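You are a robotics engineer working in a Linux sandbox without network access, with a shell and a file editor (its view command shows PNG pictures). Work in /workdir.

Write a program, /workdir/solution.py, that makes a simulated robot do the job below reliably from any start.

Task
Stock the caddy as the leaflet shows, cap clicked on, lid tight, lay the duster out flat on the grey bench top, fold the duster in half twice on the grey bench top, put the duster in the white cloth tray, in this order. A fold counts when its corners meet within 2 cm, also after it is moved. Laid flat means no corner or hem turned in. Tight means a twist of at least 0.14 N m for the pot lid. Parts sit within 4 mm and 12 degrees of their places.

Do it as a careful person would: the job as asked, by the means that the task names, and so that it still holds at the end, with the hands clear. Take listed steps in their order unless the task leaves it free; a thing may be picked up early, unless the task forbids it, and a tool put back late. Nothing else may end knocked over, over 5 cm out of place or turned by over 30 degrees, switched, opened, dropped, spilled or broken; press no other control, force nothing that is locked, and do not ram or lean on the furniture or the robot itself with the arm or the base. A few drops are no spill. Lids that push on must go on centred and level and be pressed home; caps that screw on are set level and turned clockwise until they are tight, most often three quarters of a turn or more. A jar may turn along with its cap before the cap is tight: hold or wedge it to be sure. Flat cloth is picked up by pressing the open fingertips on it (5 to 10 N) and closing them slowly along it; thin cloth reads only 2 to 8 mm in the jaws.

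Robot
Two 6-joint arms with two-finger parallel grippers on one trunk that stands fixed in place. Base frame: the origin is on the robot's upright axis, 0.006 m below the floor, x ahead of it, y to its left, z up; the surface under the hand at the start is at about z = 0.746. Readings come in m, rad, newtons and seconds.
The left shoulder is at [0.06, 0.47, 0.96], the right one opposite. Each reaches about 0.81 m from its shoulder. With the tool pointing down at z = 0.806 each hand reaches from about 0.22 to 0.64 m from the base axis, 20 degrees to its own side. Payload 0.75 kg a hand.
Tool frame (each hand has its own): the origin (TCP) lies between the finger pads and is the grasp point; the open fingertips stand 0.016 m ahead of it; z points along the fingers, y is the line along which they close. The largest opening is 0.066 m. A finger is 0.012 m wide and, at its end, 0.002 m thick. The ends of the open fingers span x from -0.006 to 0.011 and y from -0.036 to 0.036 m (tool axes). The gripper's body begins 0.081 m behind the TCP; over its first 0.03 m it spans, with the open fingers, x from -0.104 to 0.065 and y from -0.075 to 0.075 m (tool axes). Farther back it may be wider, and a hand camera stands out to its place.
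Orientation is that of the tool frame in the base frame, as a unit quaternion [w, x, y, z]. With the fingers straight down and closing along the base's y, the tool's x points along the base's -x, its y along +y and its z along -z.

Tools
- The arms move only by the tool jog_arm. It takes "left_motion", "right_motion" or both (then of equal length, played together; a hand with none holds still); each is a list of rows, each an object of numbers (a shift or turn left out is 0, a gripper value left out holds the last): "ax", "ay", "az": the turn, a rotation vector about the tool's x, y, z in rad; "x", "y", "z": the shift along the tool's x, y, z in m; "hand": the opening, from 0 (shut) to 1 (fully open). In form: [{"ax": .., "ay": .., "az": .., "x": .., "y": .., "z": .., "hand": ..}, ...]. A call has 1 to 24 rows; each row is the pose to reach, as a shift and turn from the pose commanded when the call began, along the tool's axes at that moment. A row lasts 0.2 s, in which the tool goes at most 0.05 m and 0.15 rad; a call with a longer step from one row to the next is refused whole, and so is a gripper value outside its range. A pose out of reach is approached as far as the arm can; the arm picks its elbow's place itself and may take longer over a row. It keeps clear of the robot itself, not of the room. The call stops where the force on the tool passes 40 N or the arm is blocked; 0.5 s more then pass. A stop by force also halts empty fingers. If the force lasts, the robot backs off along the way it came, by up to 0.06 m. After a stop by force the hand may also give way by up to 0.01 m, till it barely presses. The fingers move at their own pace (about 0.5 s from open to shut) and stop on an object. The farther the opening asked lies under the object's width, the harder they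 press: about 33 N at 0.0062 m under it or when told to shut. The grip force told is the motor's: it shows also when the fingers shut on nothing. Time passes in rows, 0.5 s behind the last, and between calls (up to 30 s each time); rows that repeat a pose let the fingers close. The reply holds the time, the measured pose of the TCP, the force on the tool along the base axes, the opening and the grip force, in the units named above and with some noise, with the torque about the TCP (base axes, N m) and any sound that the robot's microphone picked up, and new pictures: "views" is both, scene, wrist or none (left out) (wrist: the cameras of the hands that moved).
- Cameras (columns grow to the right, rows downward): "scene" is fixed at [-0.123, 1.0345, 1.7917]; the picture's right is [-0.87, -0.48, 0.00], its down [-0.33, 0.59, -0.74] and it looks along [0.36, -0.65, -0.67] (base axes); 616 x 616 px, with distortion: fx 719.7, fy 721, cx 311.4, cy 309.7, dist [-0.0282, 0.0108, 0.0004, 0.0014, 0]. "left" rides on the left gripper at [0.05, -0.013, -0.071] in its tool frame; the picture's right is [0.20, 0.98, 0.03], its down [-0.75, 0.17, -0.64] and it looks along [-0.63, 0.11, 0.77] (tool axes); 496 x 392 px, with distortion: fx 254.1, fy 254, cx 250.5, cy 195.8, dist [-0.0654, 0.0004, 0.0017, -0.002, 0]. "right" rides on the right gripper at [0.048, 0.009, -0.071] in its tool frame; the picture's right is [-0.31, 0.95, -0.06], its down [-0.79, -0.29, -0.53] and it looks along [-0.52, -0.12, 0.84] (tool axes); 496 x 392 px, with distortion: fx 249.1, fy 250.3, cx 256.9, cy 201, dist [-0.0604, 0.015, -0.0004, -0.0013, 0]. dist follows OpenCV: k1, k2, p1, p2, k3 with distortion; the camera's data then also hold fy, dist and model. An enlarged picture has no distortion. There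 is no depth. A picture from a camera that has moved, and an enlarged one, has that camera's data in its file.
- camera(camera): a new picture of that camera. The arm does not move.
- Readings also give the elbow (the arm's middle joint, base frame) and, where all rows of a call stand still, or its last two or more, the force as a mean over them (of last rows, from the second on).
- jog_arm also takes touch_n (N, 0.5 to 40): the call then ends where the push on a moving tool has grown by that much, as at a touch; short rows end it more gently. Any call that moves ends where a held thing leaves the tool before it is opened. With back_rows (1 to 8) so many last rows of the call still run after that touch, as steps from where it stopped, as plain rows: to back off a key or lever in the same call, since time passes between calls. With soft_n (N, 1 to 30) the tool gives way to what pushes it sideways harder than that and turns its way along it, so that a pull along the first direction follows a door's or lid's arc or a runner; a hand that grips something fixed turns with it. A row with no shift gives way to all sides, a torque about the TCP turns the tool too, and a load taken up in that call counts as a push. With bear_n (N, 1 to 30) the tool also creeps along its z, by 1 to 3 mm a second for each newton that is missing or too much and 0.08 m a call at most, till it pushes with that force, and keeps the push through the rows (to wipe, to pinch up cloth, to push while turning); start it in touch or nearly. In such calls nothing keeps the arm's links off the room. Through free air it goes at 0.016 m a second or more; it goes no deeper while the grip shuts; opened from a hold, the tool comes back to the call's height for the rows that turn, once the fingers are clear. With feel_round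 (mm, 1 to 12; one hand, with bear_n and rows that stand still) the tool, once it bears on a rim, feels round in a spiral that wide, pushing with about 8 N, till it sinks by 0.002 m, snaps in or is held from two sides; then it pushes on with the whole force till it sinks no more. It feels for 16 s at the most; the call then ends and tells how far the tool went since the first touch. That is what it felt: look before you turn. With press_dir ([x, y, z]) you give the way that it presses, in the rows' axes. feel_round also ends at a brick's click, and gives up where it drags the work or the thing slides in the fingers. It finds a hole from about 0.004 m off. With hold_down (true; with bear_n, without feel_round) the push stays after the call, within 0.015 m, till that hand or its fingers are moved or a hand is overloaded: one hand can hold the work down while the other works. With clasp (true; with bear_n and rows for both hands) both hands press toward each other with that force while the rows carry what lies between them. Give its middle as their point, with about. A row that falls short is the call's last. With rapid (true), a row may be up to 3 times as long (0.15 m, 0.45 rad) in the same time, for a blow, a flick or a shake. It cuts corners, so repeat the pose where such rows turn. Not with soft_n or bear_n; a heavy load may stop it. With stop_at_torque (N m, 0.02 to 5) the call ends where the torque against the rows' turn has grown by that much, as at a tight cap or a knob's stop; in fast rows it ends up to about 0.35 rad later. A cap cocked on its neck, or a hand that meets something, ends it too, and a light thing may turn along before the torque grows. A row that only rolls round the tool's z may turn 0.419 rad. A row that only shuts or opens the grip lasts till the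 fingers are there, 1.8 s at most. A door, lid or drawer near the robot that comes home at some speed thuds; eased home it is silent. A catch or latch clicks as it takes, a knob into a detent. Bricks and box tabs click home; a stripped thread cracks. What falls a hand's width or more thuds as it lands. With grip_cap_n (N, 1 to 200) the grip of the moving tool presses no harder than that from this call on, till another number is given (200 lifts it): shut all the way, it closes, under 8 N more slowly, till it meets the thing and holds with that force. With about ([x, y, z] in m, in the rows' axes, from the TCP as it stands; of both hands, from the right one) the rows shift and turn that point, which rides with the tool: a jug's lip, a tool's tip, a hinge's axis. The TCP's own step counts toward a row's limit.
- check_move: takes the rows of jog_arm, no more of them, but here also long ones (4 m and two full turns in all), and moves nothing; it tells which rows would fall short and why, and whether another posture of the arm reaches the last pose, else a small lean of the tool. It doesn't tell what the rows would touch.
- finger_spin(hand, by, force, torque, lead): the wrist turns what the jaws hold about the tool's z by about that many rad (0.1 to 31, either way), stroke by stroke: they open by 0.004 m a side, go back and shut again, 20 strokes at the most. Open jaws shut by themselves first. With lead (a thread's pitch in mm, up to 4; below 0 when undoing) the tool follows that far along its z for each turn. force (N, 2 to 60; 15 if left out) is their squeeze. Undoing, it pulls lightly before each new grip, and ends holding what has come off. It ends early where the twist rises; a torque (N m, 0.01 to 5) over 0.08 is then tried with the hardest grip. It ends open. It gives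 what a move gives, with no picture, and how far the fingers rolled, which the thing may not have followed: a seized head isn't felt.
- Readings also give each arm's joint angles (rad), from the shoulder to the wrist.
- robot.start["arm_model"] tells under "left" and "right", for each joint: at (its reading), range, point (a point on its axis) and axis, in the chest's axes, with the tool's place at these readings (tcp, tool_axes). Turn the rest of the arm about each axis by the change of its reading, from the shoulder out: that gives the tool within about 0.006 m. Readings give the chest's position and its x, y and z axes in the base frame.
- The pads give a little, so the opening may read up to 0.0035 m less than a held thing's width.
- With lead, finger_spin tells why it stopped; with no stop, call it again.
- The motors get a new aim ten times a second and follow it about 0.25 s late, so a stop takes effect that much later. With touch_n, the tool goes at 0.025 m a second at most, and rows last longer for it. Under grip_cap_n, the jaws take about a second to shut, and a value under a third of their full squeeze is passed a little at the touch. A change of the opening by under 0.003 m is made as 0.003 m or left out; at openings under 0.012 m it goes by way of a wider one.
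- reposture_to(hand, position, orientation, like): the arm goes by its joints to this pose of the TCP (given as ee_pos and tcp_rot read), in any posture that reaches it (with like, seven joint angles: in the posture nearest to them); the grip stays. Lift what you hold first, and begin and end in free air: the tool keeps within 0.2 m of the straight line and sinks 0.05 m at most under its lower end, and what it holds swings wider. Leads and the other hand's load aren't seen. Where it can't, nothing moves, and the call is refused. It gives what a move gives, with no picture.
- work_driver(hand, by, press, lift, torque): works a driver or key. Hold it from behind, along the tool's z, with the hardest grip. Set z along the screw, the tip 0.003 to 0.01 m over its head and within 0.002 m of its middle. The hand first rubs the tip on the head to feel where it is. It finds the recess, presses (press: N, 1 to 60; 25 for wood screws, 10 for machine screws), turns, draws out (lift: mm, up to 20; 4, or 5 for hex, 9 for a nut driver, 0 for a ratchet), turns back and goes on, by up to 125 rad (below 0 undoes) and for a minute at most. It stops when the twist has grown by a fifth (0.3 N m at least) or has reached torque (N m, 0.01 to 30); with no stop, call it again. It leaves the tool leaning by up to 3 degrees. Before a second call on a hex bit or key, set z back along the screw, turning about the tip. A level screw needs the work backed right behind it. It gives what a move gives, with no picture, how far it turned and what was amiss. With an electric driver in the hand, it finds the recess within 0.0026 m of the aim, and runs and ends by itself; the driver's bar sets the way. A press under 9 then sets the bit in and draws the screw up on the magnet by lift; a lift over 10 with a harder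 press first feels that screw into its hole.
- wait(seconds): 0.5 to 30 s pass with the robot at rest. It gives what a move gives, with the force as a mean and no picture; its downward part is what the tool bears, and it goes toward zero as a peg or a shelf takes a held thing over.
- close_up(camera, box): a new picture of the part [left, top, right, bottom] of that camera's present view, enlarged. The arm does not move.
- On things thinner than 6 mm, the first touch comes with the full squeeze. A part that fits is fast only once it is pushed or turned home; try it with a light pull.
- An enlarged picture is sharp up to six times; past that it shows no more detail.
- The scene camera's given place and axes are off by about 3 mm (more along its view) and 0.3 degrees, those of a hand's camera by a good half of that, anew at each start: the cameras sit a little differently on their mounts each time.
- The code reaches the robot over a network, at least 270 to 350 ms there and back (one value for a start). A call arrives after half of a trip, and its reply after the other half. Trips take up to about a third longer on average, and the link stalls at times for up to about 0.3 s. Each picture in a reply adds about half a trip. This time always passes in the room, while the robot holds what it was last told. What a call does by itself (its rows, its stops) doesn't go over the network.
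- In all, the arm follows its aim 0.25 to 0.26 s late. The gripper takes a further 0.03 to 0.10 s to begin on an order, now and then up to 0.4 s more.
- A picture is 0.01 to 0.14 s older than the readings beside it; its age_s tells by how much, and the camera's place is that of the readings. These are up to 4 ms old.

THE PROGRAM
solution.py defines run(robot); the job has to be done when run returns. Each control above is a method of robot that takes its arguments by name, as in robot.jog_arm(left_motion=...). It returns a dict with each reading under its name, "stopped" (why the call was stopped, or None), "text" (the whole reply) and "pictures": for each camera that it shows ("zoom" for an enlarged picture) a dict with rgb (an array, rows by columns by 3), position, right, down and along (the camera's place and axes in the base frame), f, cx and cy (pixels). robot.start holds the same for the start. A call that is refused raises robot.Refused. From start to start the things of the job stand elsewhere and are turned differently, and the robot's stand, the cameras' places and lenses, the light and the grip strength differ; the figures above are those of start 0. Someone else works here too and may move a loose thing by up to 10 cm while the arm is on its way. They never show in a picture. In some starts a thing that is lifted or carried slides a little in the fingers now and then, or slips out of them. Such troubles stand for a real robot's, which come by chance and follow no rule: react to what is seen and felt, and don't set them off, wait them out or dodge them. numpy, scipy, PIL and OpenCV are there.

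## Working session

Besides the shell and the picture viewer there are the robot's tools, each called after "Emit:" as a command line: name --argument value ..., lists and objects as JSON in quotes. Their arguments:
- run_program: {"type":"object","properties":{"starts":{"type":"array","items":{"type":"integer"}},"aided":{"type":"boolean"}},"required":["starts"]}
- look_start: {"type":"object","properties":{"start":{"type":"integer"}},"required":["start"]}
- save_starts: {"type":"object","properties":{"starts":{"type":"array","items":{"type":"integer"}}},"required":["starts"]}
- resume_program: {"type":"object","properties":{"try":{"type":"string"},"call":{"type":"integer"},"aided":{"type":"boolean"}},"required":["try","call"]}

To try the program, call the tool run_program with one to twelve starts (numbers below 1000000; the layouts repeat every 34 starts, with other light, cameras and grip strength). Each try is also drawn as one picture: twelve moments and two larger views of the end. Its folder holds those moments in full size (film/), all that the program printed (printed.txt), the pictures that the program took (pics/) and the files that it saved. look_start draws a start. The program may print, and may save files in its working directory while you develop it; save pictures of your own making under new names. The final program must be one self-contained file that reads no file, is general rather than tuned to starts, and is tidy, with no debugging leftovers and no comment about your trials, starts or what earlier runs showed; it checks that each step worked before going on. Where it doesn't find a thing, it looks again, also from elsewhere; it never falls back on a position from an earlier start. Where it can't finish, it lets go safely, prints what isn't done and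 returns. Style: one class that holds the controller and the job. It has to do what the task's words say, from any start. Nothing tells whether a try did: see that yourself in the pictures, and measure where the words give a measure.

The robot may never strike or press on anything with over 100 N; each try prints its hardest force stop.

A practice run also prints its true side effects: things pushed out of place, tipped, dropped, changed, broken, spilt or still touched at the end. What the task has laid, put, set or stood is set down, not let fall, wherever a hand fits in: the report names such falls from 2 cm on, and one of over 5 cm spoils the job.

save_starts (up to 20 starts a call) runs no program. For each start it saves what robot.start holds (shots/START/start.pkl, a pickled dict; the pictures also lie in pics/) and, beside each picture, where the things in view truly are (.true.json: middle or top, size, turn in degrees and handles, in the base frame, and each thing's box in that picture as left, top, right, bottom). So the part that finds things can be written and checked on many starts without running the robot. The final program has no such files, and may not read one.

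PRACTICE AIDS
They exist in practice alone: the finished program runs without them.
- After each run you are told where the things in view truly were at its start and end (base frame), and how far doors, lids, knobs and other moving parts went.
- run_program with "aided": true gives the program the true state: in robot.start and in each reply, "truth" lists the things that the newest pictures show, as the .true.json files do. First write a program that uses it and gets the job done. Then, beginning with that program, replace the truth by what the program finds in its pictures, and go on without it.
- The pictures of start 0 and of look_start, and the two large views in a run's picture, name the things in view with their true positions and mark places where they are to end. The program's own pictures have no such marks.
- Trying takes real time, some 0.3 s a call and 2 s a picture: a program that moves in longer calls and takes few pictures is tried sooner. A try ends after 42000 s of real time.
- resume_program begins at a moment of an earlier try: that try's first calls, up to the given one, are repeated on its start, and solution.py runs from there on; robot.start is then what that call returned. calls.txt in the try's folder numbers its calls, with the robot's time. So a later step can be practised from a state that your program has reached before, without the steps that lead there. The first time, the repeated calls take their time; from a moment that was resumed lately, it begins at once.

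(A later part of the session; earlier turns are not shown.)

```bash
cd /workdir && grep -n -B3 -A25 "def smooth" src_bak_093/70_cloth.py | head -80; grep -n "smooth\|turned_over" src_bak_093/70_cloth.py; cat tmp/k3.py tmp/w4.py | cut -c1-220; cat tmp/u1.py; grep "SNAP hanging" runs/147_start137/notes.txt
```

```text
264-        self.draw_corner(rim, [((rim @ self.site[:3, :3] @ [-1.0, -0.6 * SENSE[hand], 0]).argmax(), self.site_corner(hand, -1, inset))
265-                               for hand in HANDS])
266-
267:    def smooth(self, rim, goal):
268-        """Hold the duster down with one hand, and stroke it out toward a place with the other."""
269-        way = unit(goal - rim.mean(0))
270-        line = goal - np.outer(np.arange(0, 0.28, 0.004), way)
271-        line = line[ring_depth(rim, line) > 0.012]
272-        start, pin, options = line[10], line[-1], []
273-        for hand in HANDS:
274-            pair = self.pair_up({hand: self.stances(hand, start, ANY_WAY, [pose(np.eye(3), goal - start)]),
275-                                 OTHER[hand]: self.stances(OTHER[hand], pin, ANY_WAY, [np.eye(4)])})
276-            options += [(*pair, hand)] if pair else []
277-        if not options:
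278-            raise RuntimeError("the duster is out of reach")
279-        _, stances, hand = max(options, key=lambda option: option[0])
280-        self.note('SMOOTH', hand, start[:2], goal[:2], pin[:2])  #D
281-        self.hover_over(self.raised(stances, 0.08), 0.012)
282-        self.touch_down(stances, 0.012)
283-        pin = {OTHER[hand]: stances.pop(OTHER[hand])}
284-        self.press([pin] * 3, 0.012, 7.0)
285-        self.rub(stances, stances[hand], shifted(stances[hand], goal - start), 0.012, 2.5)
286-        self.sweep([self.raised(pin, 0.07)], touching=False)
287-
288-    @staticmethod
289-    def corner_hold(hand, tips, outward, way, hanging, twist=0.0):
290-        """The orientation of a hand that has pinched a corner along its diagonal, as the duster lies (0) or hangs (1).
291-
292-        The hem leads along a way.  A twist above zero tightens the hem, one below zero the duster's side.
267:    def smooth(self, rim, goal):
413:        self.folds, self.hangs, self.pulls, self.smoothed = 0, self.hangs + 1, 0, []
416:        self.turned_over = over = grips[2] > 0 if span < 0.26 else over and abs(sum(grips[1].values())[0]) > 1.0
426:        nearly = ring_area(rim) > (0.8 if self.turned_over else 0.93) * DUSTER_SIZE[:2].prod()
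427:        if nearly and len(self.smoothed) < 4:
431:            if all(length(flaw - tried) > 0.06 for tried in self.smoothed):
432:                self.smoothed.append(flaw)
433:                return self.smooth(rim, flaw)
434:        self.spread(rim, nearly and self.hangs > 1 and not self.turned_over)
"""dry run of the cloth moves with an ideal arm"""
from dev.util import *
import lib
class Dry(Dev):
    def play(s,aims,widths=None,**k):
        n=max(map(len,aims.values()))
        for i in range(n):
            for h,p in aims.items():
                q=p[min(i,len(p)-1)]+s.sag[h]-s.going[h]*FRICTION_LAG;s.w['jump']=max(s.w['jump'],np.abs(q-s.q[h]).max());s.q[h]=q;s.aim[h]=p[min(i,len(p)-1)]
                s.w['room']=min(s.w['room'],joint_room(q));s.w['clear']=min(s.w['clear'],s.clearance(h,q,.03,('duster','bench')))
                s.w['low']=min(s.w['low'],carry(s.tool(h),hand_points(.01)[hand_points(.01)[:,2]<0])[:,2].min()-s.level)
            s.w['gap']=min(s.w['gap'],s.hand_gap({}))
        return dict(stopped=None,whole=True,text='')
    def take_aim(s,st,rim): s.hover_over(s.raised(st,.03,{h:t[:3,2] for h,t in st.items()},-.1),OPENING);return st
    def width(s,h): return .003
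    def span(s): return min(Dev.span(s),s.full)
    def track(s,line,*a): return line
    def snap(s,*a):0
    def peek(s,*a):0
    def note(s,*a):0
    def mark(s,*a):0
    def over(s):
        c=s.site[:3,3];s.go({h:s.outlook(h,c-.185*SENSE[h]*EY,.4,SENSE[h]*np.pi/2-bearing(c-.185*SENSE[h]*EY-SHOULDER[h])) for h in HANDS},{})
def trial(r,name,f):
    j=state(r,'site');del j.note;j.__class__=Dry;j.__dict__.update(hangs=1,pulls=0,smoothed=[],turned_over=False,random=np.random.default_rng(0));j.w=dict(jump=0,room=9,clear=9,low=9,gap=9)
    try: j.over();f(j);j.over();e=''
    except Exception as x: e=repr(x)[:50]
    w=j.w
    if e or w['jump']>.4 or w['room']<-.08 or w['clear']<.005 or w['gap']<.015 or w['low']<0 or len(sys.argv)<3: print(r,name,{k:round(float(v),3) for k,v in w.items()},e)
def lay(j,k,turned,over,fold=False):
    c=carry(j.site@pose(about_z(np.pi/2*turned),turned*np.array([.02,np.clip(-j.site[1,3],-.04,.04),0])),box_corners(DUSTER_SIZE)[:4]);rim=even_ring(c);C=rim_corners(rim)
    H=[(a,b) for a,b in zip(C,C[1:]+C[:1])];h=max(H,key=lambda h:unit(np.cross(UP,h[1][0]-h[0][0]))@heading(k*np.pi/2));j.hems=lambda *a:[h];j.full=length(h[0][0]-h[1][0])-.052
    j.fold_lengthwise(rim) if fold else j.spread(rim)
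    if j.pulls: raise KeyError('pull')
if __name__=='__main__':
  for r in sys.argv[1:]:
    for k in range(4):
        for turned in (0,1):
            for over in (0,): trial(r,f'hem {"near right far left".split()[k]} turned{turned} over{over}',lambda j:lay(j,k,turned,over))
            if (k+turned)%2==0: trial(r,f'fold {k}',lambda j:lay(j,k,turned,0,True))
    for a in range(8):
        trial(r,f'pin {a}',lambda j:(setattr(j,'pulls',3),j.pull_out(even_ring(carry(j.site,box_corners((.17,.19,0))[:4]+.04*heading(a*np.pi/4))))))
STATE='/workdir/runs/062_start17/state_488_fold1.pkl'
def track(self, rim, frame):
    local = carry(inverse(frame), rim) + 0.002 * UP
    behind = local[:, 0] < -0.02
    edges = [(local[behind], unit(np.roll(local, -3, 0) - np.roll(local, 3, 0))[behind], "cloth")]
    view = self.look("scene", carry(frame, 1.3 * local))
    moved = fit_pose([view], lambda eye: edges, frame, [0, 0, 0.02, 0.008, 0.008, 0], (0.016, 0.01, 0.006))[0]
    self.draw(view, lambda eye: edges, moved, 'cloth'); self.note('cloth moved', six_of(inverse(frame) @ moved)[2:5] * 1000, self.own())
    return moved
def smooth(self, corner, outward):
    stances = self.either_stance(corner - V.get("a", 0.054) * outward, outward, [pose(np.eye(3), 0.025 * outward)])
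    ways, widths = dict.fromkeys(stances, outward), np.r_[0, np.linspace(0, V.get("W", 0.044), 8)]
    self.hover_over(self.raised(stances, 0.07, ways, -0.018), 0.0)
    self.sweep([self.raised(stances, V.get("h", 0.014), ways, -0.018)], 0.015)
    self.sweep([self.raised(stances, V.get("h", 0.014), ways, -0.002), self.raised(stances, 0.006)], 0.008)
    stances=self.raised(stances,.004)
    self.stroke(stances, widths, 3.0, ways);self.snap('opened', corner)
    self.stroke(stances, widths[::-1], V.get("f2", 6.0), ways);self.snap('shut', corner)
    self.stroke(stances, widths, 3.0, ways)
    self.sweep([self.raised(stances, 0.08, ways, widths[-1] / 2)], touching=False)
def experiment(j):
    V.update(next_variant())
    rim=j.see_duster()
    j.swivel(rim,j.frame_of(rim,EY),pose(about_z(-.04),[.425,.0,j.level]));j.mark('turned')
    rim=j.see_duster();F=j.frame_of(rim,EX);box=rim_box(rim);R=F[:3,:3]
    C=lambda sx,sy: box[((box-F[:3,3])@R@[sx,sy,0]).argmax()]
    # crease fin
    out=-R[:,1];fin=V.get('fin',.022)
    r=j.stance('right',C(1,-1)-.02*R[:,0]-fin*out,out,[pose(np.eye(3),.017*out)])[1]
    r=j.take_aim({'right':r},rim);j.pinch(r,fin+.01,5.,{'right':out});j.snap('fin',C(1,-1));j.look('right');j.note(' SNAP ')
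    lean=np.arccos(-r['right'][2,2]);r0=swing(r['right'][:3,2],-UP)@r['right'][:3,:3]
    def Rr(t): return turn((.7+.4*np.sin(np.pi*t))*np.cross(UP,out))@turn(-(1-t)*.3*R[:,1])@about_z(np.pi*t)@r0
    rs=pose(Rr(0),r['right'][:3,3]+.006*UP);j.sweep([{'right':rs}])
    o,o2=R@unit([1,1,0]),R@unit([-1,1,0]);w=V['w'];sp=C(1,1)-R@[.008,.005,0]-w*o
    l=j.stance('left',sp,o,[pose(np.eye(3),w/2*o)])[1]
    j.follow({'left':j.route('left',j.posture('left',j.within_reach('left',l[:3,:3],l[:3,3]-.08*l[:3,2]+.02*UP)))},{'left':w})
    j.pinch({'left':l},w,V['f'],{'left':1.1*o});j.snap('pinched',C(1,1));j.look('left');j.note(' SNAP ')
    M=track(j,rim,F)@inverse(F);M=np.eye(4)
    le=pose(turn(.3*np.cross(UP,o2))@about_z(-np.pi/2)@swing(l[:3,2],-UP)@l[:3,:3],C(-1,1)-R@[-.008,.005,0]-w*o2+.012*UP)
    re=C(-1,-1)+.02*R[:,0]-fin*out+.014*UP
    def arc(a):
        t=(1-np.cos(a))/2;up=.09*np.sin(a)*UP
        return {'left':shifted(between(l,le,t),up),'right':pose(Rr(a/np.pi),rs[:3,3]+t*(re-rs[:3,3])+up)}
    A=np.linspace(.25,np.pi,12)
    j.sweep([arc(a) for a in A[:6]],.014);j.snap('mid',F[:3,3],(.3,.2,.1))
    j.sweep([arc(a) for a in A[6:]],.014);j.snap('down',F[:3,3]-.1*EX,(.2,.2,.02))
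    j.play({h:[j.aim[h]]*3 for h in HANDS},dict.fromkeys(HANDS,.02));ends=arc(np.pi);ways={'left':o2,'right':out}
    j.sweep([j.raised(ends,.004,ways,.03),j.raised(ends,.07,ways,.04)],.012,touching=False)
    j.place['duster']=shifted(F,-.09*EX);box=rim_box(j.see_duster());c=box[(box@o2).argmax()];j.snap('ear',c);j.mark('ear')
    smooth(j,c,o2)
    j.see_duster();j.snap('end',j.place['duster'][:3,3],(.2,.2,.02));j.mark('fold2')
from dev.util import *
import time
D=pickle.load(open('tmp/unreach.pkl','rb'))
for d,n,rim,cs in D:
    j=Dev.__new__(Dev);j.__dict__.update(pickle.load(open(f'{d}/state_{n}_seen.pkl','rb')));out=[];j.note=lambda *a:a[0]=='SWIVEL' and out.append([np.round(x,2) for x in a[1:]])
    if ring_area(rim)<.78*DUSTER_AREA: continue
    j.take_aim=j.rub=lambda *a:0
    t=time.time();r=j.bring_near(rim,cs)
    print(d[5:],n,np.round(cs[0][0][:2],2),np.round(cs[1][0][:2],2),r,out,round(time.time()-t))
[448 813.2]    SNAP hanging [[467, 173, 339], [472, -124, 347], [452, -111, 123], [478, 184, 122]] [0.0025, 0.0023] [357, 357]
[477 863.1]    SNAP hanging [[341, 187, 122], [326, -139, 152], [350, -105, 361], [345, 167, 357]] [0.0019, 0.0022] [365, 367]
[518 934.2]    SNAP hanging [[339, 204, 119], [358, -131, 143], [356, -112, 356], [354, 172, 349]] [0.0022, 0.0085] [364, 367]
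[551 993.0]    SNAP hanging [[344, 196, 122], [364, -138, 153], [344, -118, 362], [356, 173, 351]] [0.0022, 0.0022] [365, 365]
[599 1082.6]    SNAP hanging [[458, -50, 351], [460, -61, 74], [477, 179, 75], [462, 107, 359]] [0.0029, 0.002] [367, 363]
[636 1150.3]    SNAP hanging [[486, -152, 127], [483, 162, 161], [463, 143, 363], [460, -101, 343]] [0.0022, 0.0028] [363, 358]
[680 1235.2]    SNAP hanging [[482, -170, 128], [468, 164, 142], [475, 161, 351], [461, -103, 344]] [0.0022, 0.0024] [356, 355]
[735 1336.2]    SNAP hanging [[345, -119, 348], [343, 150, 355], [343, 208, 148], [343, -140, 140]] [0.0022, 0.002] [367, 367]
[770 1401.1]    SNAP hanging [[493, -169, 132], [461, 148, 154], [478, 160, 352], [462, -105, 345]] [0.0022, 0.0024] [357, 357]
[804 1464.6]    SNAP hanging [[492, -171, 132], [464, 148, 154], [477, 161, 352], [463, -108, 345]] [0.0022, 0.0024] [357, 357]
[848 1546.8]    SNAP hanging [[472, -74, 363], [466, -78, 76], [496, 151, 36], [472, 127, 350]] [0.0022, 0.0022] [362, 365]
[885 1615.4]    SNAP hanging [[468, -164, 128], [458, 155, 157], [474, 174, 357], [467, -118, 353]] [0.0025, 0.0022] [360, 365]
[930 1702.7]    SNAP hanging [[466, -84, 355], [456, -71, 69], [458, 139, 49], [470, 128, 348]] [0.0022, 0.0022] [359, 359]
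[960 1759.1]    SNAP hanging [[470, -79, 352], [461, -66, 60], [460, 141, 48], [466, 130, 344]] [0.0022, 0.0022] [357, 355]
[989 1811.0]    SNAP hanging [[475, -76, 352], [464, -67, 62], [466, 141, 48], [474, 123, 348]] [0.0022, 0.0022] [356, 355]
[1021 1869.3]    SNAP hanging [[465, -139, 116], [459, 171, 157], [478, 178, 348], [464, -119, 345]] [0.0024, 0.0022] [357, 358]
[1061 1945.1]    SNAP hanging [[477, -127, 135], [475, 163, 180], [438, 154, 359], [458, -97, 353]] [0.0019, 0.0025] [357, 358]
[1100 2017.5]    SNAP hanging [[464, -40, 373], [462, -67, 63], [470, 138, 32], [463, 111, 346]] [0.0022, 0.0034] [358, 360]
[1137 2085.6]    SNAP hanging [[473, 170, 358], [478, -87, 348], [490, -147, 148], [474, 203, 161]] [0.0022, 0.0023] [364, 362]
[1167 2144.4]    SNAP hanging [[355, 200, 132], [353, -126, 147], [341, -120, 357], [347, 167, 356]] [0.0022, 0.002] [364, 362]
[1203 2210.5]    SNAP hanging [[351, 229, 145], [351, -103, 144], [342, -118, 357], [356, 169, 358]] [0.0022, 0.0024] [367, 363]
[1249 2294.0]    SNAP hanging [[476, 161, 353], [468, -98, 341], [465, -165, 180], [465, 140, 124]] [0.0025, 0.0028] [357, 359]
```

```bash
cd /workdir && export PYTHONPATH=$PYTHONPATH:. && cat > tmp/z2.py <<'EOF'
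STATE='/workdir/runs/147_start137/state_532_seen.pkl'
def untuck(self, rim, hand, side):
    other = OTHER[hand]
    near, stances, aims = self.ruck_sides(rim)
    if not self.enter_ruck(hand, stances.pop(hand), aims[hand] @ near[hand]): return
    corner = aims[hand] @ self.corners_of(rim, side)[hand]
    self.stroke(stances, OPENING - np.linspace(0.022, 0, 5), 3.0, {other: -near[other][:3, 0]})
    self.sweep([self.raised({other: self.tips(other)}, 0.06)], touching=False)
    U = np.array([(a, b, h, w, -0.3, 0.68, 0.0) for a, b, h, w in V['U']]) * [-side, 1, 1, 1, -side, 1, 1]
    pin = next({other: path[0]} for _, path in self.stances(other, carry(corner, [-side * V['pin'][0], SENSE[hand] * V['pin'][1], 0]), ANY_WAY)
               if all(self.hand_gap(self.postures({other: path[0], **s})) > 0.025 for s in self.side_path({hand: corner}, U[:2])))
    self.hover_over(self.raised(pin, 0.06), 0.02, True)
    self.touch_down(pin, 0.02)
    self.press([pin] * 4, 0.02, V['F'])
    self.play({hand: [self.aim[hand]]}, {hand: 0.05}, grip_cap_n=V['cap'])
    last = U[0]
    for stop, u in zip(self.side_path({hand: corner}, U), U):
        if abs(u[3] - last[3]) > 0.005:
            self.side_stroke({hand: corner}, np.linspace(last, u, 12))
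        else:
            self.sweep([stop], 0.005)
        last = u
        self.peek(hand, self.force(other), self.now[hand + '_grasp_force'], self.in_tool(hand), (self.tips(hand) - stop[hand])[:3, 3] * 1000)
    self.play({hand: [self.aim[hand]]}, {hand: 0.03}, grip_cap_n=200)
    self.sweep([self.raised({h: self.tips(h) for h in HANDS}, 0.06)], touching=False)
def experiment(j):
    V.update(next_variant())
    rim=j.see_duster()
    if 'U' in V: untuck(j,rim,'right',-1)
    j.see_duster()
EOF
cat > tmp/queue.txt <<'EOF'
pin=(.11,.11),F=12,cap=3,U=[(.075,.035,.004,.05),(.05,.035,.003,.05),(.033,.033,.002,.05),(.033,.033,.003,0),(.018,.018,.004,0),(.003,.003,.004,0),(-.02,-.02,.004,0)]
EOF
python build.py tmp/z2.py
```

```text
UNKNOWN in_tool
unused: {'work'} set()
```

Emit:
resume_program --try "147_start137" --call 532 --aided true

```text
start 137: the program ran to its end; ended at 1033 s after 44 calls; force stops 0; side effects: none; picture: runs/149_start137/film.png
truly, at the start (base frame, m): care caddy middle [0.513, 0.212, 0.756], turned -91.0 degrees; spray can middle [0.39, 0.393, 0.792], turned -151.0 degrees; grease pot middle [0.378, 0.129, 0.767], turned 153.0 degrees; oil bottle middle [0.536, 0.396, 0.791], turned 115.0 degrees; wire brush middle [0.392, -0.287, 0.76], turned -106.0 degrees; brass rod middle [0.349, -0.27, 0.759], turned 78.0 degrees; polishing stone middle [0.304, -0.289, 0.755], turned 76.0 degrees; can cap middle [0.353, -0.014, 0.754], turned 99.0 degrees; pot lid middle [0.381, -0.121, 0.747], turned 28.0 degrees; duster middle [0.554, -0.073, 0.759], its own corners [[0.469, -0.009, 0.742], [0.477, -0.124, 0.759], [0.623, -0.083, 0.742], [0.597, 0.039, 0.742]], 29% lying open; white cloth tray top [0.532, -0.421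, 0.745], turned -106.0 degrees; tool rest middle [0.35, -0.245, 0.747], turned -104.0 degrees; cloth tray middle [0.532, -0.421, 0.753], turned -106.0 degrees
truly, at the end (base frame, m): care caddy middle [0.588, 0.318, 0.756], turned -100.0 degrees; spray can middle [0.617, 0.378, 0.799], turned -165.0 degrees; grease pot middle [0.596, 0.257, 0.774], turned -32.0 degrees; oil bottle middle [0.606, 0.32, 0.798], turned 33.0 degrees; wire brush middle [0.567, 0.386, 0.804], turned -20.0 degrees; brass rod middle [0.556, 0.327, 0.803], turned -15.0 degrees; polishing stone middle [0.546, 0.267, 0.798], turned -11.0 degrees; can cap middle [0.617, 0.378, 0.842], turned 132.0 degrees; pot lid middle [0.596, 0.257, 0.798], turned -163.0 degrees; duster middle [0.394, 0.004, 0.745], its own corners [[0.253, 0.169, 0.742], [0.313, -0.164, 0.742], [0.513, -0.175, 0.743], [0.521, 0.176, 0.744]], 89% lying open; grey bench top top [0.595, -0.093, 0.741], turned -88.0 degrees; white cloth tray top [0.532, -0.421, 0.745], turned -106.0 degrees; tool rest middle [0.348, -0.246, 0.747], turned -105.0 degrees; cloth tray middle [0.532, -0.421, 0.753], turned -106.0 degrees
```

```bash
cd /workdir; export PYTHONPATH=$PYTHONPATH:.; cut -c1-230 runs/149_start137/notes.txt; cat tmp/show.py
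```

```text
VARIANT pin=(.11,.11),F=12,cap=3,U=[(.075,.035,.004,.05),(.05,.035,.003,.05),(.033,.033,.002,.05),(.033,.033,.003,0),(.018,.018,.004,0),(.003,.003,.004,0),(-.02,-.02,.004,0)]
[535 963.7] cloth area 1.004 sides [355. 276. 358. 276.] dent 25 | (1.0, 13) [[268, 201, 1], [316, -128, 1], [553, -149, 2], [539, 205, 3]] 
[537 967.0] aim left [-0.71 -0.8 ] 1.0
[538 967.0] aim right [0.43 0.29] 1.0
[545 981.1]    ruck right 0.112 -0.0 0.0059 [[291, 201, 1], [325, -125, 1], [547, -151, 2], [535, 203, 3]]
[546 983.0]    near [-0.57 -1.22 -0.97] [ 4.   1.6 -3.1]
[547 984.3]    near [ 0.99 -0.09  1.1 ] [-3.6 -1.6  2.7]
[548 985.7]    near [-0.26  0.84  0.25] [-3.7 -2.5  1. ]
[550 988.5]    covered right [1. 1. 1. 1. 1. 1. 1. 1. 1.]
[559 1005.8]    SNAP right [[275, 200, 1], [316, -120, 1], [546, -154, 2], [544, 201, 3]] 0.0497 36 [ 2.2  2.  -3. ] [-0.7  0.1 17.5] 0.0 [[34, -19, 9]] [-0.96 -0.18 -1.13]
[561 1008.5]    SNAP right [[275, 200, 1], [314, -124, 1], [546, -155, 2], [544, 201, 3]] 0.0497 37 [ 4.3  2.  -4.1] [-0.7  1.2 18.1] 0.0 [[14, -26, 0]] [-0.42 -0.1  -1.14]
[563 1010.9]    SNAP right [[275, 200, 1], [300, -135, 2], [546, -155, 2], [544, 201, 3]] 0.0497 43 [ 3.7  2.7 -3.4] [ 0.1  0.9 18.1] 0.0 [[14, -33, -7]] [-1.14  0.65 -0.22]
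[565 1014.9]    SNAP right [[275, 200, 1], [294, -146, 7], [547, -155, 2], [543, 201, 3]] 0.0023 58 [-1.9 -0.6  8.9] [-1.2  0.8 18.7] 24.4 [[23, -15, -14]] [-2.24  1.43  1.64]
[567 1017.5]    SNAP right [[265, 187, 1], [284, -162, 6], [539, -161, 2], [536, 195, 3]] 0.0028 72 [ 4.4  2.7 -3.2] [-0.1  0.8 19. ] 2.6 [[22, -16, -14]] [2.87 2.04 2.08]
[569 1020.1]    SNAP right [[261, 181, 1], [261, -168, 15], [530, -165, 2], [533, 190, 3]] 0.0022 89 [ 5.7  3.9 -3.9] [-1.  -0.1 19. ] 3.6 [[30, -2, -12]] [4.5  2.94 3.34]
[571 1023.4]    SNAP right [[248, 162, 1], [246, -180, 19], [506, -180, 2], [521, 173, 3]] 0.0023 104 [ 6.6  7.5 -3.8] [-0.2 -5.6 16.2] 5.5 [[23, 3, -9]] [8.18 5.99 6.19]
[576 1032.0] cloth area 0.896 sides [319. 246. 357. 286.] dent 22 | (0.89, 31) [[253, 168, 1], [312, -165, 1], [511, -177, 2], [521, 174, 3]] 
"""show.py COLS W item... ; item = RUN:N (view of call N), RUN:fN (fit pictures of call N), or a file"""
from dev.util import *
cols,w=int(sys.argv[1]),int(sys.argv[2]);ims=[];C={}
for a in sys.argv[3:]:
    if ':' not in a: L=[cv2.imread(a)]
    else:
        run,ns=a.split(':');L=[]
        for n in ns.split(','):
            if n[0]=='f': L+=[cv2.imread(f) for f in sorted(glob.glob(f'runs/{run}/fit_{int(n[1:]):03d}_*'))]
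            else:
                V=C.setdefault(run,None) or views(run);C[run]=V;k=max(k for k in V if k<=int(n));L.append(bgr(load(V[k])['image']))
    for im in L:
        s=w/max(im.shape[:2]);im=cv2.resize(im,None,fx=s,fy=s,interpolation=cv2.INTER_AREA);cv2.putText(im,a[-22:],(3,12),0,.4,(255,255,255));ims.append(im)
H=max(i.shape[0] for i in ims);ims=[np.pad(i,((0,H-i.shape[0]),(0,w-i.shape[1]),(0,0))) for i in ims]
while len(ims)%cols: ims.append(ims[0]*0)
cv2.imwrite('tmp/o.png',np.vstack([np.hstack(ims[i:i+cols]) for i in range(0,len(ims),cols)]))
```

```bash
cd /workdir && export PYTHONPATH=$PYTHONPATH:.; python tmp/show.py 3 450 149_start137:559,561,563,565,567,569,571,576,f576
```

```text
(no output)
```

View /workdir/tmp/o.png

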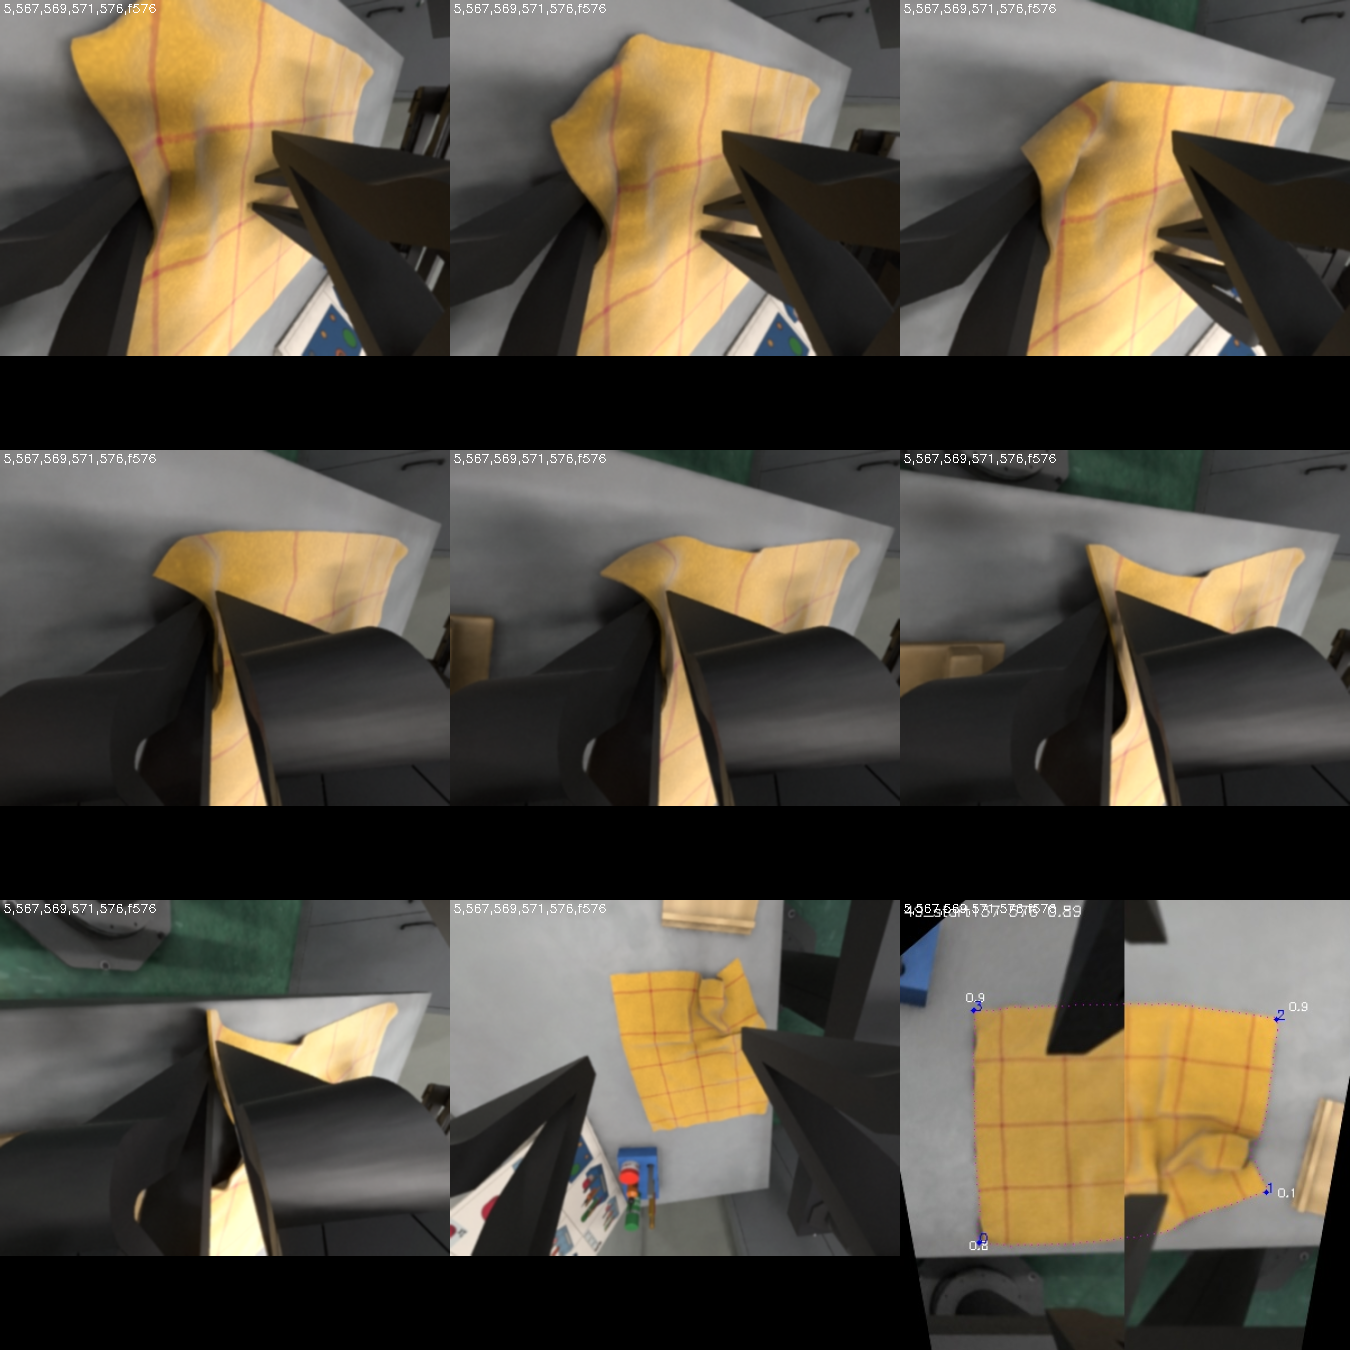

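```bash
cd /workdir && export PYTHONPATH=$PYTHONPATH:. && cat > tmp/q.py <<'EOF'
from dev.util import *
Vs=views('149_start137');j=state('147_start137','532_seen');ims=[]
for n in (535,576):
    ims.append(topdown(load(Vs[n]),[.33,-.1,j.level],.12,.12/250)[:500,:500])
cv2.imwrite('tmp/o.png',np.hstack(ims))
EOF
python tmp/q.py
```

```text
(no output)
```

View /workdir/tmp/o.png

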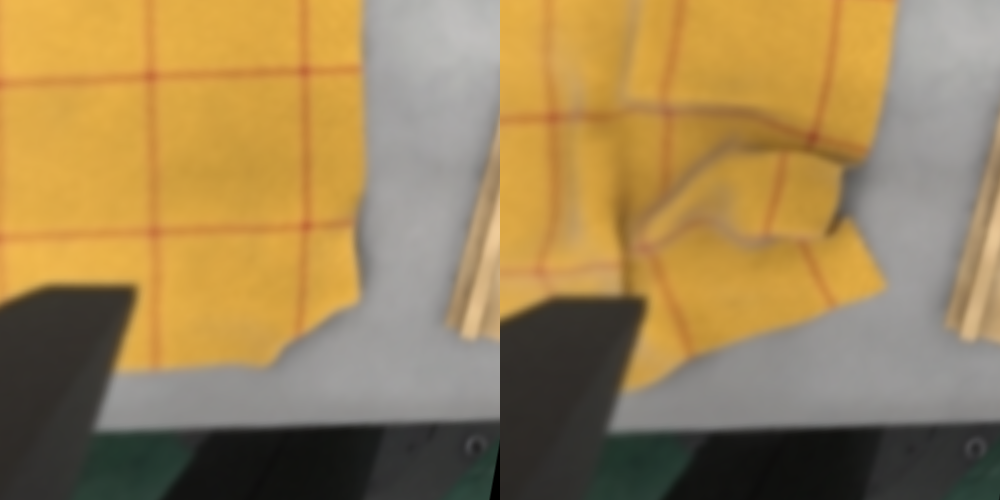

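```bash
cd /workdir && export PYTHONPATH=$PYTHONPATH:. && cat > tmp/q.py <<'EOF'
from dev.util import *
import re
run=sys.argv[1];Vs=views(run);j=state(run,'seen') if len(sys.argv)<3 else state(*sys.argv[2:4]);ims=[]
for l in open(f'runs/{run}/notes.txt'):
    if re.search('SNAP (right|left)',l):
        n=int(l[1:l.index(' ')]);o=np.array(eval(re.search(r'(\[\[.*?\]\])',l)[1]))/1000+j.level*UP;v=load(Vs[n]);im=cv2.resize(bgr(v['image']**.7),None,fx=2,fy=2)
        for p in project(v,o): cv2.circle(im,tuple(int(x) for x in (2*p).clip(-99,9999)),4,(255,0,0),1)
        im=im[40:440,100:500].copy() if 'SNAP right' in l else im[40:440,480:880].copy();cv2.putText(im,str(n),(3,14),0,.5,(255,0,0));ims.append(im)
ims+=[ims[0]*0]*(-len(ims)%4)
cv2.imwrite('tmp/o.png',cv2.resize(np.vstack([np.hstack(ims[i:i+4]) for i in range(0,len(ims),4)]),None,fx=.8,fy=.8))
EOF
python tmp/q.py 149_start137 147_start137 532_seen; cat tmp/z7.py
```

```text
STATE='/workdir/runs/140_start154/state_667_seen.pkl'
def experiment(j):
    V.update(next_variant())
    rim=j.see_duster()
    for hand in V.get('hands',HANDS[::-1]):
        try: j.untuck(rim,hand,1)
        except RuntimeError as e: j.note('ERR',e);j.recover()
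        rim=j.see_duster();j.note('SQUARE',j.lies_square(rim,0),bluntness(rim,rim_box(rim)))
```

View /workdir/tmp/o.png

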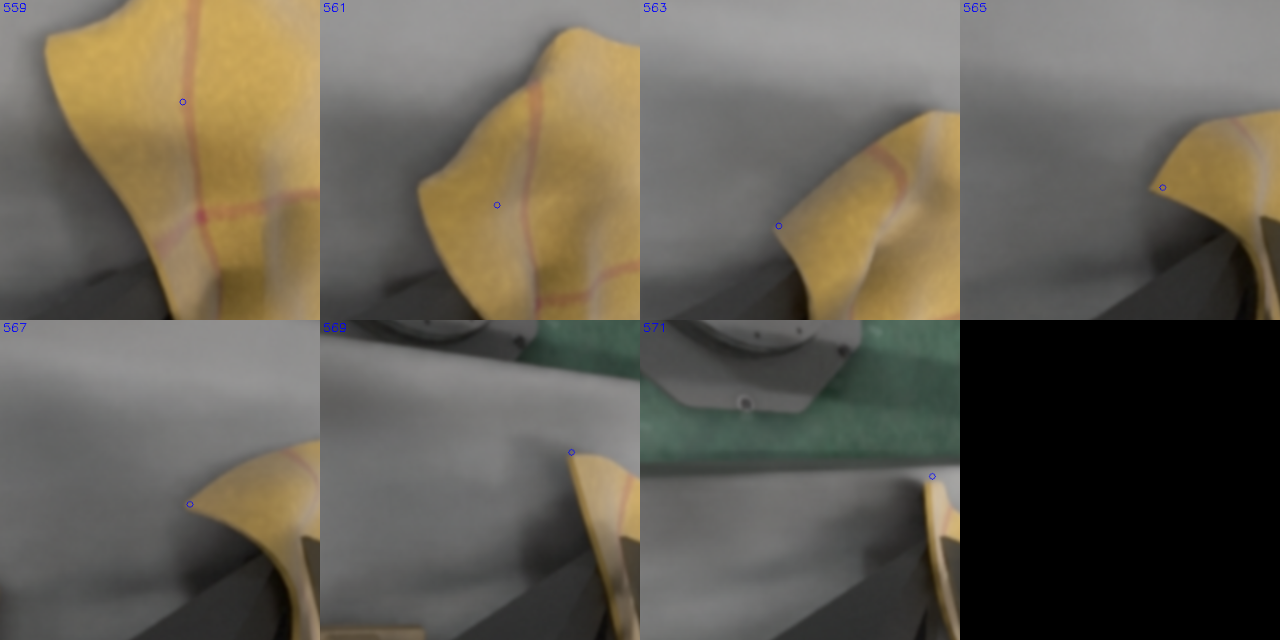

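```bash
cd /workdir && export PYTHONPATH=$PYTHONPATH:. && python tmp/q.py 145_start154 140_start154 667_seen && cp tmp/o.png tmp/o1.png && cat > tmp/q2.py <<'EOF'
from dev.util import *
# persistent blunt corners: top-down crops
import re
ims=[]
for run in ('133_start138','133_start139','140_start150','140_start154','147_start137','147_start147','147_start211','133_start147'):
    Vs=views(run);fs=sorted(glob.glob(f'runs/{run}/state_*_seen.pkl'),key=lambda f:int(f.split('state_')[1].split('_')[0]));j=state(run,'seen');row=[]
    for l in open(f'runs/{run}/notes.txt'):
        if '] cloth area' in l and float(l.split('area')[1].split()[0])>.94:
            n=int(l[1:l.index(' ')]);o=np.array(eval(re.search(r'(\[\[.*?\]\])',l)[1]))/1000
            dg=[.449-length(o[i]-o[i+2]) for i in (0,1)]
            if max(dg)>.03:
                i=int(np.argmax(dg));s=lambda i:length(o[i]-o[i-1])+length(o[i]-o[(i+1)%4]);i=min((i,i+2),key=s)
                row.append((n,i,int(o[i][2]*1000),int(max(dg)*1000)))
    print(run,row)
EOF
python tmp/q2.py
```

```text
133_start138 [(743, 1, 1, 51), (779, 1, 1, 50), (809, 1, 1, 51), (870, 1, 1, 56), (900, 1, 1, 50), (930, 2, 1, 69), (939, 2, 2, 73), (970, 1, 1, 58), (1004, 1, 1, 54), (1033, 1, 1, 51), (1069, 1, 1, 41), (1099, 1, 1, 44), (1129, 1, 1, 46), (1158, 1, 1, 48), (1197, 1, 1, 45), (1232, 1, 1, 44), (1238, 1, 1, 44), (1244, 1, 1, 44), (1250, 1, 1, 44), (1256, 1, 1, 44), (1262, 1, 1, 44), (1268, 1, 1, 44), (1274, 1, 1, 44), (1280, 1, 1, 44), (1286, 1, 1, 44), (1292, 1, 1, 44), (1298, 1, 1, 44)]
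133_start139 [(523, 3, 1, 30), (613, 3, 1, 34)]
140_start150 [(861, 1, 1, 64), (891, 1, 1, 74), (921, 1, 1, 60), (951, 1, 1, 58), (1015, 2, 1, 35), (1045, 2, 1, 31), (1086, 2, 1, 60), (1117, 2, 1, 66), (1146, 2, 1, 63)]
140_start154 [(492, 2, 1, 59), (524, 2, 1, 56), (608, 2, 6, 48), (638, 2, 6, 41), (667, 3, 3, 63), (696, 3, 3, 62), (730, 3, 3, 63), (868, 3, 3, 63)]
147_start137 [(488, 1, 1, 57), (498, 1, 1, 62), (532, 1, 1, 48), (568, 1, 1, 47), (578, 1, 1, 51), (616, 1, 1, 73), (652, 1, 1, 54), (662, 1, 2, 57), (696, 1, 1, 52), (706, 1, 2, 60), (716, 1, 1, 58), (752, 1, 1, 89), (786, 1, 1, 62), (820, 1, 1, 63), (830, 1, 1, 73), (865, 1, 1, 59), (901, 1, 1, 59), (911, 1, 1, 71), (947, 1, 1, 57), (977, 1, 1, 57), (1006, 1, 1, 61), (1037, 1, 1, 57), (1184, 1, 1, 43), (1225, 2, 1, 55), (1265, 0, 1, 87), (1271, 0, 1, 87), (1277, 0, 1, 87), (1283, 0, 1, 87)]
147_start147 [(513, 3, 1, 31), (540, 0, 5, 56), (571, 1, 1, 65), (633, 2, 1, 83), (700, 0, 1, 66)]
147_start211 []
133_start147 [(572, 0, 1, 43), (607, 2, 1, 34)]
```

View /workdir/tmp/o1.png

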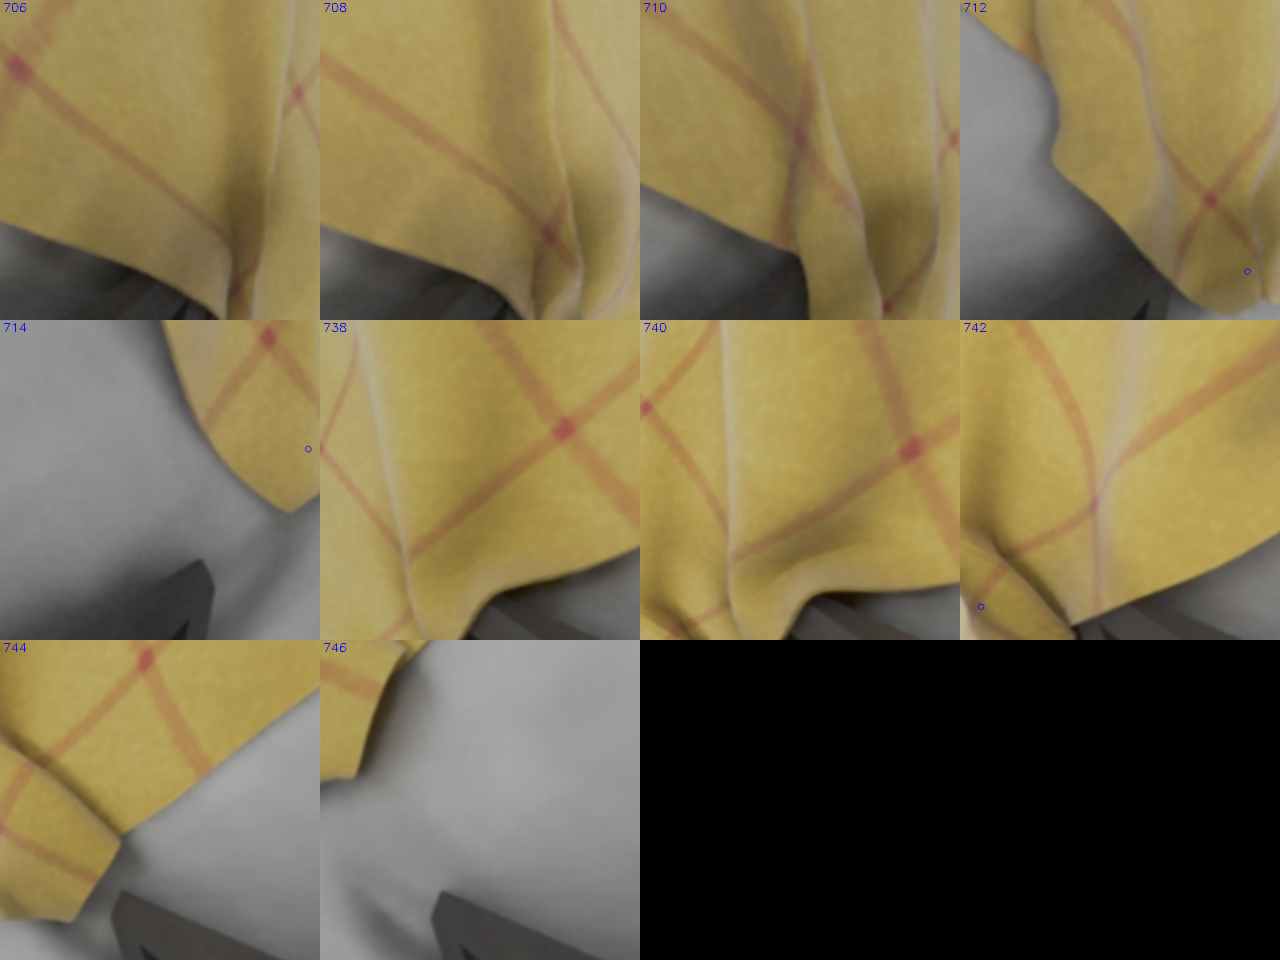

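```bash
cd /workdir && export PYTHONPATH=$PYTHONPATH:. && cat > tmp/e.py <<'EOF'
from dev.ed import *
sub('70_cloth.py','''    def take_side(self, hand, corner):''','''    def untuck(self, rim):
        """Run a finger under the duster's side and out at a corner that swings have left tucked under; tells whether it tried.

        The other hand holds the duster down close by.  Every second time the corner is also squeezed and drawn out.
        """
        dent, side, hand = max((length(rim - self.corners_of(rim, side)[hand][:3, 3]).min(), side, hand) for hand in HANDS
                               for side in (-1, 1) if side == self.loose_side() or self.hangs > 5)
        other, corner, deep = OTHER[hand], self.corners_of(rim, side)[hand], min(0.7 * dent + 0.016, 0.042)
        width = 0.0 if self.untucks % 2 else 0.05
        stops = np.array([(deep + 0.04, deep, 0.004, 0.05), (deep, deep, 0.002, 0.05), (deep, deep, 0.003, width),
                          (0.003 - 0.4 * width, 0.003 - 0.3 * width, 0.003, width)])
        stops = np.c_[stops, ENTRY[:4, 4:]] * [-side, 1, 1, 1, -side, 1, 1]
        rooms = [self.side_room(hand, self.corners_of(rim, end)[hand], stop)[0] for end, way in ((-1, ENTRY[:-1]), (side, stops)) for stop in way]
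        pins = [{other: path[0]} for inward in (0.11, 0.14)
                for _, path in self.stances(other, carry(corner, [-side * 0.11, SENSE[hand] * inward, 0]), ANY_WAY)
                if self.hand_gap(self.postures({other: path[0], **self.side_path({hand: corner}, stops[:1])[0]})) > 0.025]
        self.note('UNTUCK', hand, side, dent, width, min(rooms), len(pins))  #D
        if not (0.017 < dent < 0.05 and min(rooms) > 0.004 and pins):
            return False
        self.pulls += 1
        near, stances, aims = self.ruck_sides(rim)
        entered = self.enter_ruck(hand, stances.pop(hand), aims[hand] @ near[hand])
        self.stroke(stances, OPENING - np.linspace(0.022, 0, 5), 3.0, {other: -near[other][:3, 0]})
        if entered:
            self.untucks, corners = self.untucks + 1, {hand: aims[hand] @ corner}
            self.sweep([self.raised({other: self.tips(other)}, 0.06)], touching=False)
            self.hover_over(self.raised(pins[0], 0.06), 0.02, True)
            self.touch_down(pins[0], 0.02)
            self.press(pins[:1] * 4, 0.02, 9.0)
            for done, stop in enumerate(self.side_path(corners, stops)):
                if done == 2:
                    self.side_stroke(corners, np.linspace(stops[1], stops[2], 8))
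                self.sweep([stop], 0.005)
                self.peek(hand, self.in_tool(hand))  #D
            self.set_jaws(hand, 0.05)
        self.sweep([self.raised({each: self.tips(each) for each in HANDS}, 0.06)], touching=False)
        return True

    def take_side(self, hand, corner):''')
sub('70_cloth.py','''        grips = self.reach_hem(rim) if self.hangs''','''        if self.hangs > 1 and not self.pulls and ring_area(rim) > 0.94 * DUSTER_AREA and self.untuck(rim):
            return
        grips = self.reach_hem(rim) if self.hangs''')
sub('30_control.py','''        self.pulls = 0
''','''        self.pulls = 0
        self.untucks = 0
''')
sub('/workdir/dev/harness.py',"self.__dict__.setdefault('hangs', 0);","self.__dict__.setdefault('hangs', 0); self.__dict__.setdefault('untucks', 0);")
EOF
python tmp/e.py; cat > tmp/z2.py <<'EOF'
STATE='/workdir/runs/147_start137/state_532_seen.pkl'
def experiment(j):
    V['looks']=4
    j.achieve(j.fold_duster,3)
EOF
python build.py tmp/z2.py
```

```text
UNKNOWN in_tool
unused: {'work'} set()
```

Emit:
resume_program --try "147_start137" --call 532 --aided true

```text
start 137: the program ran to its end; ended at 1243 s after 160 calls; force stops 0; side effects: none; picture: runs/150_start137/film.png
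truly, at the start (base frame, m): care caddy middle [0.513, 0.212, 0.756], turned -91.0 degrees; spray can middle [0.39, 0.393, 0.792], turned -151.0 degrees; grease pot middle [0.378, 0.129, 0.767], turned 153.0 degrees; oil bottle middle [0.536, 0.396, 0.791], turned 115.0 degrees; wire brush middle [0.392, -0.287, 0.76], turned -106.0 degrees; brass rod middle [0.349, -0.27, 0.759], turned 78.0 degrees; polishing stone middle [0.304, -0.289, 0.755], turned 76.0 degrees; can cap middle [0.353, -0.014, 0.754], turned 99.0 degrees; pot lid middle [0.381, -0.121, 0.747], turned 28.0 degrees; duster middle [0.554, -0.073, 0.759], its own corners [[0.469, -0.009, 0.742], [0.477, -0.124, 0.759], [0.623, -0.083, 0.742], [0.597, 0.039, 0.742]], 29% lying open; white cloth tray top [0.532, -0.421, 0.745], turned -106.0 degrees; tool rest middle [0.35, -0.245, 0.747], turned -104.0 degrees; cloth tray middle [0.532, -0.421, 0.753], turned -106.0 degrees
truly, at the end (base frame, m): care caddy middle [0.588, 0.318, 0.756], turned -100.0 degrees; spray can middle [0.617, 0.378, 0.799], turned -165.0 degrees; grease pot middle [0.596, 0.257, 0.774], turned -32.0 degrees; oil bottle middle [0.606, 0.32, 0.798], turned 33.0 degrees; wire brush middle [0.567, 0.386, 0.804], turned -20.0 degrees; brass rod middle [0.556, 0.327, 0.803], turned -15.0 degrees; polishing stone middle [0.546, 0.267, 0.798], turned -11.0 degrees; can cap middle [0.617, 0.378, 0.842], turned 132.0 degrees; pot lid middle [0.596, 0.257, 0.798], turned -163.0 degrees; duster middle [0.401, 0.014, 0.744], its own corners [[0.261, 0.18, 0.742], [0.277, -0.15, 0.742], [0.533, -0.16, 0.744], [0.527, 0.192, 0.744]], 93% lying open; grey bench top top [0.595, -0.093, 0.741], turned -88.0 degrees; white cloth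 tray top [0.532, -0.421, 0.745], turned -106.0 degrees; tool rest middle [0.348, -0.246, 0.747], turned -105.0 degrees; cloth tray middle [0.532, -0.421, 0.753], turned -106.0 degrees
self.mark('seen')  #D
    ~~~~~~~~~^^^^^^^^
  File "solution.py", line 3353, in mark
    if not V['looks']: raise KeyError('enough')
                       ^^^^^^^^^^^^^^^^^^^^^^^^
KeyError: 'enough'
```

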